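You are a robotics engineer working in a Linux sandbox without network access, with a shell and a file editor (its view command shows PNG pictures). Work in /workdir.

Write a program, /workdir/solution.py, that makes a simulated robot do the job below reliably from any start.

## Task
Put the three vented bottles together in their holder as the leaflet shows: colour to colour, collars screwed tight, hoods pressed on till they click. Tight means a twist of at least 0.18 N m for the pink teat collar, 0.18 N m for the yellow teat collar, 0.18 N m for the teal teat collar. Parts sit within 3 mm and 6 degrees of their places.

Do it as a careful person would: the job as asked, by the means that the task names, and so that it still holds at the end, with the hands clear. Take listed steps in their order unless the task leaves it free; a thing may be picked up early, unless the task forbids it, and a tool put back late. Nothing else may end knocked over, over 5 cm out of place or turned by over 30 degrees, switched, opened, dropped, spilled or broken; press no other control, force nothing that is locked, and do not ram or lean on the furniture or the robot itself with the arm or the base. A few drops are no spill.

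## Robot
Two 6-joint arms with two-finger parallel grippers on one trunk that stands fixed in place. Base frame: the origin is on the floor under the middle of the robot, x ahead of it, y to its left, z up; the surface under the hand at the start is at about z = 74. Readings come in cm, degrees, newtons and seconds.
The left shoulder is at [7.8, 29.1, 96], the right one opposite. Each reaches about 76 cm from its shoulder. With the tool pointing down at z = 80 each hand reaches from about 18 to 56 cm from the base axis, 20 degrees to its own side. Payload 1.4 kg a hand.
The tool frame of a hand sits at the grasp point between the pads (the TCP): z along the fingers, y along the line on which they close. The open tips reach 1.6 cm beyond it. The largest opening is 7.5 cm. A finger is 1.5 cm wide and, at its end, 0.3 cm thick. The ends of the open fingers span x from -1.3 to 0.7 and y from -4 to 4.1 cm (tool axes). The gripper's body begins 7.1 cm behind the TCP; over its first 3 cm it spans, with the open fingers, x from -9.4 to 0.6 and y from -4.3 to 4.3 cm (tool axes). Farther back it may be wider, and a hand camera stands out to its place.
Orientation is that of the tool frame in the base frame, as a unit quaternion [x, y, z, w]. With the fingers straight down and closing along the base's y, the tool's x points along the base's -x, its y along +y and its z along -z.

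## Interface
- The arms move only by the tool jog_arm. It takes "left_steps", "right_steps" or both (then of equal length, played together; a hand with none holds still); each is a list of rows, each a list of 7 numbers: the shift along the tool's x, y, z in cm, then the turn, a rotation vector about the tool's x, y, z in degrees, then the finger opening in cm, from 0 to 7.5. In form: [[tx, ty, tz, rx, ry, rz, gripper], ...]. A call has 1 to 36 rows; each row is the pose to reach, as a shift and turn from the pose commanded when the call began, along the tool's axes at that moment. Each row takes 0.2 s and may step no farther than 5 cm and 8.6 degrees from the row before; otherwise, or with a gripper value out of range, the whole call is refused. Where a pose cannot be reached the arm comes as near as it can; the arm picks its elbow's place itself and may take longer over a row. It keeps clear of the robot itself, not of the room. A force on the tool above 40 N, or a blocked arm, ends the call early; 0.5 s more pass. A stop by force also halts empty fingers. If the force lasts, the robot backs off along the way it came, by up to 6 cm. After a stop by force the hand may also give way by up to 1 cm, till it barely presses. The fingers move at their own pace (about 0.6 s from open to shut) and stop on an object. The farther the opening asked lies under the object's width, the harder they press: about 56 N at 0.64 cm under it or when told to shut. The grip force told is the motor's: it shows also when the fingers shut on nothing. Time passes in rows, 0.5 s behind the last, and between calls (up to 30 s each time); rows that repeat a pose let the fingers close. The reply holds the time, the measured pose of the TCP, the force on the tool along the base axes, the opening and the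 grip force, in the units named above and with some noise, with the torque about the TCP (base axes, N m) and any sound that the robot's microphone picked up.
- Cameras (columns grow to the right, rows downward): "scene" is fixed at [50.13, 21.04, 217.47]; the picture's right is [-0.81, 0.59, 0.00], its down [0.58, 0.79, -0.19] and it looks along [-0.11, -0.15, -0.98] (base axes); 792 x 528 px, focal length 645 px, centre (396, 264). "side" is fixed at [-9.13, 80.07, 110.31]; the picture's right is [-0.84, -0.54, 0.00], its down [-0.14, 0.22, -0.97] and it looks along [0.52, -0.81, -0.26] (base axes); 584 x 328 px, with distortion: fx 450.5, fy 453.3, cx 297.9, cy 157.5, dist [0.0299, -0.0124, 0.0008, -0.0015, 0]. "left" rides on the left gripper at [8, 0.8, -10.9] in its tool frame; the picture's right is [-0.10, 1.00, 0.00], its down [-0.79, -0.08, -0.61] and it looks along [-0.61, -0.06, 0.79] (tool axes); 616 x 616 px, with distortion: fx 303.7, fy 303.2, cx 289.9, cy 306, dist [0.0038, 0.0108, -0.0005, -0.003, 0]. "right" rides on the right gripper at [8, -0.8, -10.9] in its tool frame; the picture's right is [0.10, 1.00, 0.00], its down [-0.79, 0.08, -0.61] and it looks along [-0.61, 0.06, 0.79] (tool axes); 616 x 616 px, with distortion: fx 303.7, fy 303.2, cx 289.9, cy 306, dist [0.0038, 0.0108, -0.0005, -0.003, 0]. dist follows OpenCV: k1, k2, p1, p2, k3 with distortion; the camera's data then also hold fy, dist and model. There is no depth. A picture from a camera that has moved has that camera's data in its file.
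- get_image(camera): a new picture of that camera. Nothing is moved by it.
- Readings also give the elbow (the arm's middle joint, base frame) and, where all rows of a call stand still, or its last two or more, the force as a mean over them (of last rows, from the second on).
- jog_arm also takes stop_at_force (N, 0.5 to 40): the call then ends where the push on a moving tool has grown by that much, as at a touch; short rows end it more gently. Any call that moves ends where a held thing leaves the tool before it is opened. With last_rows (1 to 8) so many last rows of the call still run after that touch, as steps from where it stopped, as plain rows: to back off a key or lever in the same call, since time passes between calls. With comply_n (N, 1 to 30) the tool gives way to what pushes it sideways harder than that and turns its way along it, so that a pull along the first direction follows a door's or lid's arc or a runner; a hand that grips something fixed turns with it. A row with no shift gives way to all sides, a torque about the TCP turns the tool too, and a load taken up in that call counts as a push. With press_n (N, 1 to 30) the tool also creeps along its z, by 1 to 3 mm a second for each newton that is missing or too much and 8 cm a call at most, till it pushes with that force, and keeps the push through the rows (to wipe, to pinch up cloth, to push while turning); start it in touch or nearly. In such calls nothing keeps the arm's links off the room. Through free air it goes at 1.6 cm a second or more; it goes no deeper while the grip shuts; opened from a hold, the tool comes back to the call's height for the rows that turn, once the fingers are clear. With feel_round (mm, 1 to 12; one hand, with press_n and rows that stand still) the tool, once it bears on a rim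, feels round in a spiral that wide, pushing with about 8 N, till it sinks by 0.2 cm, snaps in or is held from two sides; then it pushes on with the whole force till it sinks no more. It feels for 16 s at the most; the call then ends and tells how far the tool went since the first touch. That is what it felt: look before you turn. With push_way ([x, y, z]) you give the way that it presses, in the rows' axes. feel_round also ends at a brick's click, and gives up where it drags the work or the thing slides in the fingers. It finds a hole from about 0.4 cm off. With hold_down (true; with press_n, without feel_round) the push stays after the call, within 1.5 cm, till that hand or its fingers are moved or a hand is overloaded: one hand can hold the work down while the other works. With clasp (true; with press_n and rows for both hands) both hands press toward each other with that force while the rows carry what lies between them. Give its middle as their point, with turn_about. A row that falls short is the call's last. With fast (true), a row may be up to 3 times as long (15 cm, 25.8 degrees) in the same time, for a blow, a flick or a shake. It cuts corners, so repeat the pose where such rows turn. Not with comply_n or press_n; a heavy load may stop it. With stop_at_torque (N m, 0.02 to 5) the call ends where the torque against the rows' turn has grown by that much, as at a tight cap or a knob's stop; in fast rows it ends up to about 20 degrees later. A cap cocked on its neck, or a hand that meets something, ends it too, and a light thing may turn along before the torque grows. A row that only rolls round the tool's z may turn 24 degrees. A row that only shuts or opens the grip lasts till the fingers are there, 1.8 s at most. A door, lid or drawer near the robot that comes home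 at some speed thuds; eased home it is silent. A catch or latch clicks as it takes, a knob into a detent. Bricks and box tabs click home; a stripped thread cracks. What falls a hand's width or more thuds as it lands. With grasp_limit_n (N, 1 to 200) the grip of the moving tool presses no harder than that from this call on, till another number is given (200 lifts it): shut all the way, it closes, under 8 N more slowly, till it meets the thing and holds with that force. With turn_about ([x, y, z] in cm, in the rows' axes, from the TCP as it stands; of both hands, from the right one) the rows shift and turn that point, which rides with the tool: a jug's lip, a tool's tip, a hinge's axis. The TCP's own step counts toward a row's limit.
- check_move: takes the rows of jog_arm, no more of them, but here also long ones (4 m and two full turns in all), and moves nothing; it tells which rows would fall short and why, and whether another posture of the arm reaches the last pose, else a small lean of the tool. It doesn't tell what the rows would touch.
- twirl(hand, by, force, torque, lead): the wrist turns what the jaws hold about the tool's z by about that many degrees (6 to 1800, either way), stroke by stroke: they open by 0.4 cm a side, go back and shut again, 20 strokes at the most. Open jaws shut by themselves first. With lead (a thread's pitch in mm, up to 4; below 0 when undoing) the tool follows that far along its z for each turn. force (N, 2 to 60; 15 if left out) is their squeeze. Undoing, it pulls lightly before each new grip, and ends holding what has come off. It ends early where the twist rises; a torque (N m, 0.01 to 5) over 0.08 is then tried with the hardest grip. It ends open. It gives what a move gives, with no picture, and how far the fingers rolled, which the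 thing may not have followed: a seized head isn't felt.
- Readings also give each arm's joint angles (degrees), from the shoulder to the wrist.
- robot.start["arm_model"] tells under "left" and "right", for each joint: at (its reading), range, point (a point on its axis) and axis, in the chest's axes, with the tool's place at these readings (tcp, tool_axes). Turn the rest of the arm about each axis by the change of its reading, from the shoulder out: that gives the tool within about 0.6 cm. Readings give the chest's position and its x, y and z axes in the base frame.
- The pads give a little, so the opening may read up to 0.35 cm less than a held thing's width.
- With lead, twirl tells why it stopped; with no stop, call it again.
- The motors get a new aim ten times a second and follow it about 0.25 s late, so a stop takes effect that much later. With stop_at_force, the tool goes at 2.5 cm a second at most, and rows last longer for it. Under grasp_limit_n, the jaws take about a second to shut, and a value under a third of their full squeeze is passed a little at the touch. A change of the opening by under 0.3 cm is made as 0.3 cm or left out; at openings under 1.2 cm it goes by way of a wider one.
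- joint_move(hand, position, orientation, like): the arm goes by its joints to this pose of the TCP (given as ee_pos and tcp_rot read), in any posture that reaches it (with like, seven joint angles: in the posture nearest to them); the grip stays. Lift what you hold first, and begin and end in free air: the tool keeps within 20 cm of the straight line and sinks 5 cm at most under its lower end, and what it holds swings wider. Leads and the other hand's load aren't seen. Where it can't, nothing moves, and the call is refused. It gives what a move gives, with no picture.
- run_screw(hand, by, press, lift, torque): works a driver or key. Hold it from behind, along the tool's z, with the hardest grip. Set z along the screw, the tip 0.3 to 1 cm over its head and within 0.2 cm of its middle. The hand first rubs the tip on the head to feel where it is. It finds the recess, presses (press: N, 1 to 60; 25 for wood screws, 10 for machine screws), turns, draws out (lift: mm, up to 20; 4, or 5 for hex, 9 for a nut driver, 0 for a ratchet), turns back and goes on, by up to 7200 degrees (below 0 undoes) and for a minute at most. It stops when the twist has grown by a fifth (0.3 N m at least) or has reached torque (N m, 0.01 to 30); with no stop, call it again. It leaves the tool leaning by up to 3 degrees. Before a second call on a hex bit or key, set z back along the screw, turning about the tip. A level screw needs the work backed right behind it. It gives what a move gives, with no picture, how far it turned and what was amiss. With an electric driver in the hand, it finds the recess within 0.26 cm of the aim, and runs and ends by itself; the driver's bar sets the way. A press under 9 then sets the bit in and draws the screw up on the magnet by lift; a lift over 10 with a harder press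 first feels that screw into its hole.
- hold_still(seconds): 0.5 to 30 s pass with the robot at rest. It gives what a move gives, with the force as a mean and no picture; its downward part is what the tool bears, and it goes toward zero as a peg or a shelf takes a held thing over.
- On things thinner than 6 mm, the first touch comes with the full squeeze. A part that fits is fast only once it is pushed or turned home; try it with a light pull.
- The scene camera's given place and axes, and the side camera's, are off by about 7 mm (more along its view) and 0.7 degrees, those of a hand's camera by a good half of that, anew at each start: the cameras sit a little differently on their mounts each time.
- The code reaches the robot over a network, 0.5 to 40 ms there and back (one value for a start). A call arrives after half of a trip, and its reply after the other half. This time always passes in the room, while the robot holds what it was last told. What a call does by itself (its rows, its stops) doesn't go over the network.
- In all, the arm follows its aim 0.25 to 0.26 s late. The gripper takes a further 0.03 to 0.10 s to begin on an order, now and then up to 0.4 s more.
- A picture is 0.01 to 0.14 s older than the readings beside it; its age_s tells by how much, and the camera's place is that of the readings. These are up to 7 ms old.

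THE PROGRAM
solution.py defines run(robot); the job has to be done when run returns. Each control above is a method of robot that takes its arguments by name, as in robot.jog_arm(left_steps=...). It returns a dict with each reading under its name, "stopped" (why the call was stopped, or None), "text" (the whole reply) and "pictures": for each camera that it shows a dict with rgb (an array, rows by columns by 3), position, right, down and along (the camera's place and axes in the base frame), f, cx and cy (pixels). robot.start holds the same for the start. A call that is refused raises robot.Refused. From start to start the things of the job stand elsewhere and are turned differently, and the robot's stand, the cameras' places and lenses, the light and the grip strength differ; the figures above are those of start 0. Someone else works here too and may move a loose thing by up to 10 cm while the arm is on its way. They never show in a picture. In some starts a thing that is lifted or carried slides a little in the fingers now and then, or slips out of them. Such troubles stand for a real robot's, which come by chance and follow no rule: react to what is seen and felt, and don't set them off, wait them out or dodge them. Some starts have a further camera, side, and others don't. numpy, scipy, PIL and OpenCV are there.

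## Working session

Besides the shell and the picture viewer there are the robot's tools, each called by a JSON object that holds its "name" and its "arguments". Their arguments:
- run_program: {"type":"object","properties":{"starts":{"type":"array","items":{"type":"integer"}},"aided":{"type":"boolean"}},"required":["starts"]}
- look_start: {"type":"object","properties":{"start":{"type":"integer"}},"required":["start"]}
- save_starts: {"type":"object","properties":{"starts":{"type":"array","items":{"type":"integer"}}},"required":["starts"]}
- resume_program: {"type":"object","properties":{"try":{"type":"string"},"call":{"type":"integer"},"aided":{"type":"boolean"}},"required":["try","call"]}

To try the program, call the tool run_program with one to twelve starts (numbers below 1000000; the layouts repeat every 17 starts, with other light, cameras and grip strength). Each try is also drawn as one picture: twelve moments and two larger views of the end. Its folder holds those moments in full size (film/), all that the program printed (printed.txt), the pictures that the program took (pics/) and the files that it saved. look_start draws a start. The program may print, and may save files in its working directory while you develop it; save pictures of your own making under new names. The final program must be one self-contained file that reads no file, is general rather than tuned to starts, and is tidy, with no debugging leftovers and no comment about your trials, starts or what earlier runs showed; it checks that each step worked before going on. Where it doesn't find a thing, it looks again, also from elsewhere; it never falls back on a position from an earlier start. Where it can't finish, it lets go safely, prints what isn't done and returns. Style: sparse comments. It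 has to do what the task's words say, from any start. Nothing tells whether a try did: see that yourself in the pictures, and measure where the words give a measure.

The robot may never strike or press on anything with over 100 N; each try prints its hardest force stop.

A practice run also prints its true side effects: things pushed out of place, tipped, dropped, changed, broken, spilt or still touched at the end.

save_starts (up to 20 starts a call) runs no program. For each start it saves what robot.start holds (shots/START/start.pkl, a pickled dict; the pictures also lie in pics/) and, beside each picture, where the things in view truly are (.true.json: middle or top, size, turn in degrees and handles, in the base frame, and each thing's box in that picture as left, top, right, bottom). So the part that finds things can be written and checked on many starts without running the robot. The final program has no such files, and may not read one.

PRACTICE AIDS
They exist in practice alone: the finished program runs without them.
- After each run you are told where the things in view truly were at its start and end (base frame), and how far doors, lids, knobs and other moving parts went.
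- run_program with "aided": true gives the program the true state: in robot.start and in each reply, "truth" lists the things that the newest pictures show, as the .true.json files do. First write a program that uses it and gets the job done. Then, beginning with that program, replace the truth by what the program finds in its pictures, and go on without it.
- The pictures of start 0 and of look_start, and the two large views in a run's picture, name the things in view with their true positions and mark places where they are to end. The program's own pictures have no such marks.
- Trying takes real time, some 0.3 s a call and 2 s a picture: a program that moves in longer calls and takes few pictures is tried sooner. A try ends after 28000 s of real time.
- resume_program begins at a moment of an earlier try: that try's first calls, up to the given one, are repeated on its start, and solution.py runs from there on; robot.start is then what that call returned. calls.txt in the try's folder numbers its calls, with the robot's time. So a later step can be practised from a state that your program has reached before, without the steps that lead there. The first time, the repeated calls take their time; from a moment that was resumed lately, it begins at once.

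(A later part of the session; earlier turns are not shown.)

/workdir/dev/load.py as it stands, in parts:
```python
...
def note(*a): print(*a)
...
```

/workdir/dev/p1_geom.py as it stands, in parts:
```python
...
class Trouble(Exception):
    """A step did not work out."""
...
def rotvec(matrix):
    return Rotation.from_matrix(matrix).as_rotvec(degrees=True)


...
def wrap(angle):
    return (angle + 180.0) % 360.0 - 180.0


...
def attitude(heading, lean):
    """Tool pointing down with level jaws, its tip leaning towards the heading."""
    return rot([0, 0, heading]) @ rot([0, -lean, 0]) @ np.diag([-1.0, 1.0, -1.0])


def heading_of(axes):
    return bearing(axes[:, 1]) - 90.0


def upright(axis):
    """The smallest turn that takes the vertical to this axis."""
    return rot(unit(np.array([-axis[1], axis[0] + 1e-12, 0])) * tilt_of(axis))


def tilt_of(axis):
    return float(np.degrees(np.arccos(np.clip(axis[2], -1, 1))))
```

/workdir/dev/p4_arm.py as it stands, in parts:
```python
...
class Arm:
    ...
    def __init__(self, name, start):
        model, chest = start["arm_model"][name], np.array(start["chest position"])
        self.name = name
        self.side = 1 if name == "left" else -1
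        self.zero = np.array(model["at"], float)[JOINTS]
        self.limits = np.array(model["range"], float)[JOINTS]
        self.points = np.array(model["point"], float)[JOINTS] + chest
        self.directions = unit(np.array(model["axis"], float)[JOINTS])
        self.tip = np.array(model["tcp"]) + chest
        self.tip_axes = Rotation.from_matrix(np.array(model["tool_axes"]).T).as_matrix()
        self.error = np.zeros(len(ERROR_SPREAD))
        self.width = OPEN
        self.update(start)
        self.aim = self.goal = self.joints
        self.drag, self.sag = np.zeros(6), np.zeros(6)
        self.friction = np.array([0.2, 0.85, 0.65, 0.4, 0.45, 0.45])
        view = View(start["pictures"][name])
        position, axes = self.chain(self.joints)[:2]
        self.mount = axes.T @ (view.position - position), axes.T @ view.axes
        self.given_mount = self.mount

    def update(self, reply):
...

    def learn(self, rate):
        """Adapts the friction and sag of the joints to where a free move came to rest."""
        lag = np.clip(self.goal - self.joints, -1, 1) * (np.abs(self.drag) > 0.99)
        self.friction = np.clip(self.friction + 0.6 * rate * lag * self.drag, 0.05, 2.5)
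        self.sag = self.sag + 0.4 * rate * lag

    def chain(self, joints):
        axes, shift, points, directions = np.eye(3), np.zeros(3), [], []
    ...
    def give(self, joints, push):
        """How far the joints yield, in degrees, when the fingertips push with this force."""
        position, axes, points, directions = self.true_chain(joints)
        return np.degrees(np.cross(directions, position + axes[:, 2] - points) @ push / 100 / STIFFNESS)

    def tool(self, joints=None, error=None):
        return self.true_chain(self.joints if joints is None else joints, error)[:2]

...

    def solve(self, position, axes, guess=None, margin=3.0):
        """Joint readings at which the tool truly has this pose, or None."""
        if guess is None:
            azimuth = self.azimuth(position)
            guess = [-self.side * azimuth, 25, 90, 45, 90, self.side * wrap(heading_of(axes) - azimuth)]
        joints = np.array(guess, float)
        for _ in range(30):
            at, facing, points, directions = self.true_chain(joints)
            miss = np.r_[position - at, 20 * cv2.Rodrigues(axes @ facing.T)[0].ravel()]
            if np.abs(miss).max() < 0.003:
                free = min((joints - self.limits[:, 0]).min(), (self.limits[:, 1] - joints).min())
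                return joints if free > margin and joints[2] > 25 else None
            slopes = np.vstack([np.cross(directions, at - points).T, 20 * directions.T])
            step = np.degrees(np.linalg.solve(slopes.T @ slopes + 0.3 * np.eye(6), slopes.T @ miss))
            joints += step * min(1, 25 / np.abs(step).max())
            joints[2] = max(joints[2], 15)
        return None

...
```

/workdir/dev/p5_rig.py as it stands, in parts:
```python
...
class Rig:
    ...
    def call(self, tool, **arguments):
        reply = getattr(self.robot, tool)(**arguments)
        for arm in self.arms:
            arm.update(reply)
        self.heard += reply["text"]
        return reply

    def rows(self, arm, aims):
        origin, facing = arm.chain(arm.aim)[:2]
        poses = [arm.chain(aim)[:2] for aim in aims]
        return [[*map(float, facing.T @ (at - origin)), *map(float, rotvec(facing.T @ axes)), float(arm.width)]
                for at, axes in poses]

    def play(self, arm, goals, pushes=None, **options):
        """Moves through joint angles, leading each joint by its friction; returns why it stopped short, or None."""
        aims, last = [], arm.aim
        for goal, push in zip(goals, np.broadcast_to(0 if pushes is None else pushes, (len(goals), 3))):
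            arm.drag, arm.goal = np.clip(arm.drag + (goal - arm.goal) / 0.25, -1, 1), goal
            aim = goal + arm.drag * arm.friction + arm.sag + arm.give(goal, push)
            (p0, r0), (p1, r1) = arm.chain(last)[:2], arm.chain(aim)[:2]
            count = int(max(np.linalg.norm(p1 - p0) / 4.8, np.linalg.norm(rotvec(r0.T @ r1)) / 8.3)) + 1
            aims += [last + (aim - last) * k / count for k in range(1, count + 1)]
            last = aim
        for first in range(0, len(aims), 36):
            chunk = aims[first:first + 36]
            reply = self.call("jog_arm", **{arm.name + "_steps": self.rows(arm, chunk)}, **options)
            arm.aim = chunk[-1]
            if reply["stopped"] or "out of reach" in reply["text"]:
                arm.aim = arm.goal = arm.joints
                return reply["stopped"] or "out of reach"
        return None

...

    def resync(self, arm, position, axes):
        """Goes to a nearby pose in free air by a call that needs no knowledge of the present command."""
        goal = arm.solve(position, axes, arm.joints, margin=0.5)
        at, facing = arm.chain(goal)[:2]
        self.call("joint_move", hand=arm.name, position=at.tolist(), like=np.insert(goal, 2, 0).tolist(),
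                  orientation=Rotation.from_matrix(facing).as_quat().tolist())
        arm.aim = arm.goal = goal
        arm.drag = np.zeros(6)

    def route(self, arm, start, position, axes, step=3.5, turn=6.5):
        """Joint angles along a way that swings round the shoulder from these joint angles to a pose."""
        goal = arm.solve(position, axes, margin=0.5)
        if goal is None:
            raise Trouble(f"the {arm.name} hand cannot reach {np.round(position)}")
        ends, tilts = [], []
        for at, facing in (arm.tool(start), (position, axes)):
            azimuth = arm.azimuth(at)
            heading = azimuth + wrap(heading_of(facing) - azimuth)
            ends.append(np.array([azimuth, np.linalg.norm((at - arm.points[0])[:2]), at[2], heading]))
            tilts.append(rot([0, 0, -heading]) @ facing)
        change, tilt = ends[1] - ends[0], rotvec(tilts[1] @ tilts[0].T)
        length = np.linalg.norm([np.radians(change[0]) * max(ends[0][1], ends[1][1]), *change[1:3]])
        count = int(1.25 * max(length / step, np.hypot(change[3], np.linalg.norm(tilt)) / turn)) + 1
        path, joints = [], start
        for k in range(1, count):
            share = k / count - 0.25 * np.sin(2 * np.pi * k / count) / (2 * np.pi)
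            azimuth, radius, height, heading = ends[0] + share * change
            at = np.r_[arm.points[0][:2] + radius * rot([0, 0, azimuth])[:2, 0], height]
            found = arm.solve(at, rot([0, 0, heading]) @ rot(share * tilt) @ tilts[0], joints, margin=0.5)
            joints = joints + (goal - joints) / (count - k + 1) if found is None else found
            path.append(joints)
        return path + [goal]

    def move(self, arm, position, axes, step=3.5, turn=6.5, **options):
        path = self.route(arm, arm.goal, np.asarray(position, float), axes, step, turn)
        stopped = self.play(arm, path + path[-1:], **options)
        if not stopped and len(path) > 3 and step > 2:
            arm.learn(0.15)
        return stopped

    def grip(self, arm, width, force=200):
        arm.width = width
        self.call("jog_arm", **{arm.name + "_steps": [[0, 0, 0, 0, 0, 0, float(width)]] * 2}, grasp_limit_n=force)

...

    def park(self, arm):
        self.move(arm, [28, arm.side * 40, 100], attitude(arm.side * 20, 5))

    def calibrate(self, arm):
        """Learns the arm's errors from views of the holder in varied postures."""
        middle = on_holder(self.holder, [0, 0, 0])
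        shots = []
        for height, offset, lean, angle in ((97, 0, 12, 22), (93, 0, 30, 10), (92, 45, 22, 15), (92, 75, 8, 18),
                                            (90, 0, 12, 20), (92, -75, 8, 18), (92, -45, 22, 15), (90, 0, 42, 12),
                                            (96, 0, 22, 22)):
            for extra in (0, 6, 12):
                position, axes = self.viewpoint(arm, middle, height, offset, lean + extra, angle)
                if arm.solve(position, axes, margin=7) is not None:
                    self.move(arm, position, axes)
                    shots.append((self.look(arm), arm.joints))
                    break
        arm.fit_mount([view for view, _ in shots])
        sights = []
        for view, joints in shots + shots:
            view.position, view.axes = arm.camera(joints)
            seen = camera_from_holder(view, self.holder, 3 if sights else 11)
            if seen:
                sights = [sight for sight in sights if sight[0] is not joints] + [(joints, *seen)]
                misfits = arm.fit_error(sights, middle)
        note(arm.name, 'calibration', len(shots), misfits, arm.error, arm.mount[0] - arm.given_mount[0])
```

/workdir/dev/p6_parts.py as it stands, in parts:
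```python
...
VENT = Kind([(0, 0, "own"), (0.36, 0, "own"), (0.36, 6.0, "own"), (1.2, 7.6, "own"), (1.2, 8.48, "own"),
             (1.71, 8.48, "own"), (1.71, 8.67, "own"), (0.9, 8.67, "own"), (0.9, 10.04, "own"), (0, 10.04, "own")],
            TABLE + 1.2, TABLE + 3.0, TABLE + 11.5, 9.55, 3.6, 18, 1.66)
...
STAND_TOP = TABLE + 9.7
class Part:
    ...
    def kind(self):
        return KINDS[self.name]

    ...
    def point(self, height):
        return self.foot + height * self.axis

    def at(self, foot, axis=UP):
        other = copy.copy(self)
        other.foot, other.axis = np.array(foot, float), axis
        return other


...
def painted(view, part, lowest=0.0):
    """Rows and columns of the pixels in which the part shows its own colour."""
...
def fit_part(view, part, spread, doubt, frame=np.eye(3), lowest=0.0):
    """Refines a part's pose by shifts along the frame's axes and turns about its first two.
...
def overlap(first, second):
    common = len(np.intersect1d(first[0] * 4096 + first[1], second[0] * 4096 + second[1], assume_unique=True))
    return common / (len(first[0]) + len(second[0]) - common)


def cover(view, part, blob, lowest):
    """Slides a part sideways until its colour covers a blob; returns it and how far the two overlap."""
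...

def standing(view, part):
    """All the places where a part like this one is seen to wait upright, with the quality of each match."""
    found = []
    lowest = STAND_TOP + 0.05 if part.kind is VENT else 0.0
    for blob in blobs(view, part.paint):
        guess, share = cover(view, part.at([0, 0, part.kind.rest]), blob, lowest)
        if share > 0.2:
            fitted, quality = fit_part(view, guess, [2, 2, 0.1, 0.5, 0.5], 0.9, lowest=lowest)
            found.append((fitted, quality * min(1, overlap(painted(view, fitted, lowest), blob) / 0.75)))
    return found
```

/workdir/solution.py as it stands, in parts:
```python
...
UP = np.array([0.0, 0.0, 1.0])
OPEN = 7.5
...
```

```bash
cd /workdir/dev; python3 - <<'E'
s=open('p6_parts.py').read()
i=s.index('def standing(')
s=s[:i]+'''def explain(view, part, blob):
    """The part, waiting upright where it best accounts for a blob, and the quality of that match."""
    lowest = STAND_TOP + 0.05 if part.kind is VENT else 0.0
    guess, share = cover(view, part.at([0, 0, part.kind.rest]), blob, lowest)
    if share < 0.2:
        return guess, 0.0
    fitted, quality = fit_part(view, guess, [2, 2, 0.1, 0.5, 0.5], 0.9, lowest=lowest)
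    return fitted, quality * min(1, overlap(painted(view, fitted, lowest), blob) / 0.75)


# ---------------------------------------------------------------- keeping clear

def hand_balls(arm, width):
    """The hand and what it holds as balls (x, y, z, radius) in the tool frame."""
    balls = [[x, side * (width / 2 + out), z, radius] for side in (-1, 1) for z, xs, out, radius in (
        (1.0, [0], 0.15, 0.5), (-0.5, [0, -1.5], 0.2, 0.6), (-2, [0, -1.5, -2.8], 0.35, 0.7),
        (-3.6, [-0.2, -2, -4], 0.7, 0.9), (-5.8, [-0.6, -3, -5.5, -8], 1.1, 1.3)) for x in xs]
    balls += [[x, y, -8, 1.5] for x in (-0.8, -4.4, -8) for y in (-3, 0, 3)]
    balls += [[-4.4, 0, z, 3.3] for z in (-11, -14, -17)] + [[-4.4, 0, -21, 5]]
    balls += [[8.6, 0.8 * arm.side, -11.7, 2], [5.5, 0, -12.5, 1.3], [2.5, 0, -13, 1.3]]
    if arm.held:
        foot, axis = arm.hold
        size = min(arm.held.radius, arm.held.height / 2)
        balls += [[*(foot + height * axis), size] for height in np.linspace(size - 0.5, arm.held.height - size, 4)]
    return np.array(balls)


def box_gap(points, middle, half):
    return np.linalg.norm(np.maximum(np.abs(points - middle) - half, 0), axis=-1)


def cylinder_gap(points, foot, axis, radius, height):
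    along = (points - foot) @ axis
    radial = np.linalg.norm(points - foot - along[..., None] * axis, axis=-1)
    return np.hypot(np.maximum(radial - radius, 0), np.maximum(np.abs(along - height / 2) - height / 2, 0))
'''
open('p6_parts.py','w').write(s)

s=open('p4_arm.py').read()
s=s.replace('''        self.width = OPEN
        self.update(start)''','''        self.width = OPEN
        self.held = self.hold = None
        self.parked = False
        self.update(start)''')
s=s.replace('''        self.drag, self.sag = np.zeros(6), np.zeros(6)
        self.friction = np.array([0.2, 0.85, 0.65, 0.4, 0.45, 0.45])''','''        self.drag, self.sag, self.trim = np.zeros((3, 6))
        self.friction = np.array([0.22, 0.78, 0.58, 0.43, 0.45, 0.44])''')
s=s.replace('''
    def learn(self, rate):
        """Adapts the friction and sag of the joints to where a free move came to rest."""
        lag = np.clip(self.goal - self.joints, -1, 1) * (np.abs(self.drag) > 0.99)
        self.friction = np.clip(self.friction + 0.6 * rate * lag * self.drag, 0.05, 2.5)
        self.sag = self.sag + 0.4 * rate * lag
''','''        if self.held:
            position, axes = self.tool()
            self.held.foot, self.held.axis = position + axes @ self.hold[0], axes @ self.hold[1]

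    def learn(self, steps):
        """Adapts the friction and sag of the joints to where a free move, ending in these steps, came to rest."""
        lag = np.clip(self.goal - self.joints, -1, 1) * (steps * self.drag > 1.5) * (np.abs(self.drag) > 0.99)
        self.friction = np.clip(self.friction + 0.12 * lag * self.drag, 0.1, 2.5)
        self.sag = self.sag + 0.08 * lag

    def take(self, part, foot, axis):
        """Notes that this part, now at this pose, rides with the tool."""
        position, axes = self.tool()
        self.held, self.hold = part, (axes.T @ (foot - position), axes.T @ axis)
        part.foot, part.axis = foot, axis

    def carrying(self, foot, heading):
        """The tool pose that stands the held part upright on this point."""
        axes = attitude(heading, 25)
        axes = upright(axes @ self.hold[1]).T @ axes
        return foot - axes @ self.hold[0], axes
''')
s=s.replace('''    def solve(self, position''','''    def distance(self, position):
        return np.linalg.norm((position - self.points[0])[:2])

    def solve(self, position''')
s=s.replace('''            guess = [-self.side * azimuth, 25, 90, 45, 90, self.side * wrap(heading_of(axes) - azimuth)]''','''            guess = [-self.side * azimuth, 25, 90, 65 - tilt_of(-axes[:, 2]), 90,
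                     self.side * wrap(heading_of(axes) - azimuth)]''')
open('p4_arm.py','w').write(s)

s=open('p5_rig.py').read()
s=s.replace('''        self.heard += reply["text"]
''','''        self.heard += " ".join(line for line in reply["text"].splitlines() if "heard" in line)
''')
i=s.index('    def play('); j=s.index('    def resync(')
s=s[:i]+'''    def play(self, arm, goals, pushes=0.0):
        """Moves through joint angles, leading each joint by its friction and by what it yields to a push."""
        aims, last = [], arm.aim
        arm.parked = False
        for goal, push in zip(goals, np.broadcast_to(pushes, len(goals))):
            arm.drag, arm.goal = np.clip(arm.drag + (goal - arm.goal) / 0.25, -1, 1), goal
            aim = goal + arm.drag * arm.friction + arm.sag + arm.trim + arm.give(goal, -push * UP)
            (p0, r0), (p1, r1) = arm.chain(last)[:2], arm.chain(aim)[:2]
            count = int(max(np.linalg.norm(p1 - p0) / 4.8, np.linalg.norm(rotvec(r0.T @ r1)) / 8.3)) + 1
            aims += [last + (aim - last) * k / count for k in range(1, count + 1)]
            last = aim
        for first in range(0, len(aims), 36):
            chunk = aims[first:first + 36]
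            reply = self.call("jog_arm", **{arm.name + "_steps": self.rows(arm, chunk)})
            arm.aim = chunk[-1]
            if reply["stopped"] or "out of reach" in reply["text"]:
                arm.aim = arm.goal = arm.joints
                arm.adrift = True
                raise Trouble(f"the {arm.name} hand stopped short: {reply['stopped'] or 'out of reach'}")
        if arm.held and arm.opening < arm.held.kind.width / 2:
            raise Trouble(f"the {arm.held} has slipped out")

    def settle(self, arm, position, axes, tolerance=0.1):
        """Comes down on a pose, and again until friction lets the tool rest close to it."""
        goal, high = arm.solve(position, axes, margin=0.5), arm.solve(position + 0.3 * UP, axes, margin=0.5)
        if goal is None or high is None:
            raise Trouble(f"the {arm.name} hand cannot reach {np.round(position)}")
        back = np.where(goal - high < -0.03, -1, 1) * np.clip(5 * np.abs(goal - high), 0.8, 4)
        for _ in range(5):
            self.play(arm, [goal - back * share for share in (1, 1, 0.6, 0.25, 0, 0)])
            note('      settle', arm.tool()[0] - position, arm.trim)  #D
            if np.linalg.norm((arm.tool()[0] - position) * [1, 1, 0.4]) < tolerance:
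                break
            arm.trim = arm.trim + 0.6 * np.clip(goal - arm.joints, -1, 1)

'''+s[j:]
s=s.replace('''        arm.aim = arm.goal = goal
        arm.drag = np.zeros(6)
''','''        arm.aim = arm.goal = goal
        arm.drag, arm.adrift = np.zeros(6), False
''')
s=s.replace("np.linalg.norm((at - arm.points[0])[:2]), at[2]","arm.distance(at), at[2]")
i=s.index('    def move('); j=s.index('    def grip(')
s=s[:i]+'''    def follow(self, arm, path):
        """A long move through free air."""
        steps = path[-1] - ([arm.goal] + path)[-min(4, len(path) + 1)]
        arm.trim = np.zeros(6)
        self.play(arm, path + path[-1:])
        arm.learn(steps)

    def move(self, arm, position, axes):
        self.follow(arm, self.route(arm, arm.goal, np.asarray(position, float), axes))

    def creep(self, arm, position, axes, step=1.0, push=0.0):
        """A short, slow move that may end in a downward push."""
        path = self.route(arm, arm.goal, position, axes, step, 3 * step)
        self.play(arm, path + path[-1:] * 2, [0] * len(path) + [push] * 2)

    def rise(self, arm, height, step=1.5):
        """Goes straight up, as far as the arm can."""
        position, axes = arm.tool(arm.goal)
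        for lift in np.arange(height, 0, -0.5):
            if arm.solve(position + lift * UP, axes, arm.goal, margin=0.5) is not None:
                return self.creep(arm, position + lift * UP, axes, step)

'''+s[j:]
s=s.replace('''    def park(self, arm):
        self.move(arm, [28, arm.side * 40, 100], attitude(arm.side * 20, 5))

''','')
s=s.replace('''        note(arm.name, 'calibration', len(shots), misfits, arm.error, arm.mount[0] - arm.given_mount[0])
''','''        note(arm.name, 'calibration', len(shots), misfits, arm.error, arm.mount[0] - arm.given_mount[0])  #D
        return len(misfits) >= 5 and np.median(misfits) < 4 and misfits.max() < 10
''').replace("        sights = []\n","        sights, misfits = [], []\n")
open('p5_rig.py','w').write(s)
s=open('p4_arm.py').read()
s=s.replace("self.parked = False","self.parked = self.adrift = False")
open('p4_arm.py','w').write(s)
E
grep -h calibration ../runs/*/printed.txt | cut -c1-200 | head
```

```text
[21] left calibration 9 [1.2  0.85 0.93 2.4  1.53 1.08 1.24 1.14 1.1 ] [ 0.38 -0.39  1.73  1.22  2.55 -0.95  0.86 -0.57  0.35  0.18 -0.45 -0.72  0.22 -0.25  0.2   0.08  0.04 -0.   -0.1   0.04 -0.04] [
[36] right calibration 7 [1.43 1.46 0.78 1.75 1.06 1.86 1.73] [ 0.26  0.64 -0.43 -6.84 -0.61  1.48 -2.99 -1.09  0.19 -0.67 -0.1  -0.5  -0.01 -0.18  0.19  0.02  0.   -0.01  0.01  0.   -0.  ] [-0.1  -0.
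[20] left calibration 9 [1.19 1.26 0.96 2.07 1.66 1.25 1.01 1.6  1.63] [ 0.39 -0.37  1.62  1.33  2.41 -0.76  0.9  -0.5   0.32  0.29 -0.56 -0.81  0.26 -0.28  0.29  0.07  0.02 -0.   -0.09  0.02 -0.02] [
[35] right calibration 7 [0.88 1.14 0.73 1.66 0.74 1.29 1.51] [ 0.21  0.56 -0.24 -6.93 -0.69  1.46 -3.01 -1.12  0.07 -0.84 -0.11 -0.56 -0.12 -0.17  0.01  0.02 -0.   -0.01 -0.03  0.02  0.  ] [-0.1  -0.
[20] left calibration 9 [1.   0.76 0.53 2.68 2.46 1.32 1.38 1.33 1.83] [ 0.37 -0.4   1.81  1.33  2.48 -0.9   0.92 -0.59  0.38  0.18 -0.56 -0.72  0.28 -0.38  0.19  0.09  0.04 -0.   -0.08  0.02 -0.05] [
[35] right calibration 7 [0.69 1.29 0.84 2.18 0.98 1.54 1.3 ] [ 0.24  0.73 -0.18 -7.01 -0.76  1.59 -2.96 -1.17  0.24 -0.8  -0.22 -0.45 -0.07 -0.3   0.09  0.02 -0.01 -0.01 -0.    0.03  0.01] [-0.1  -0.
```

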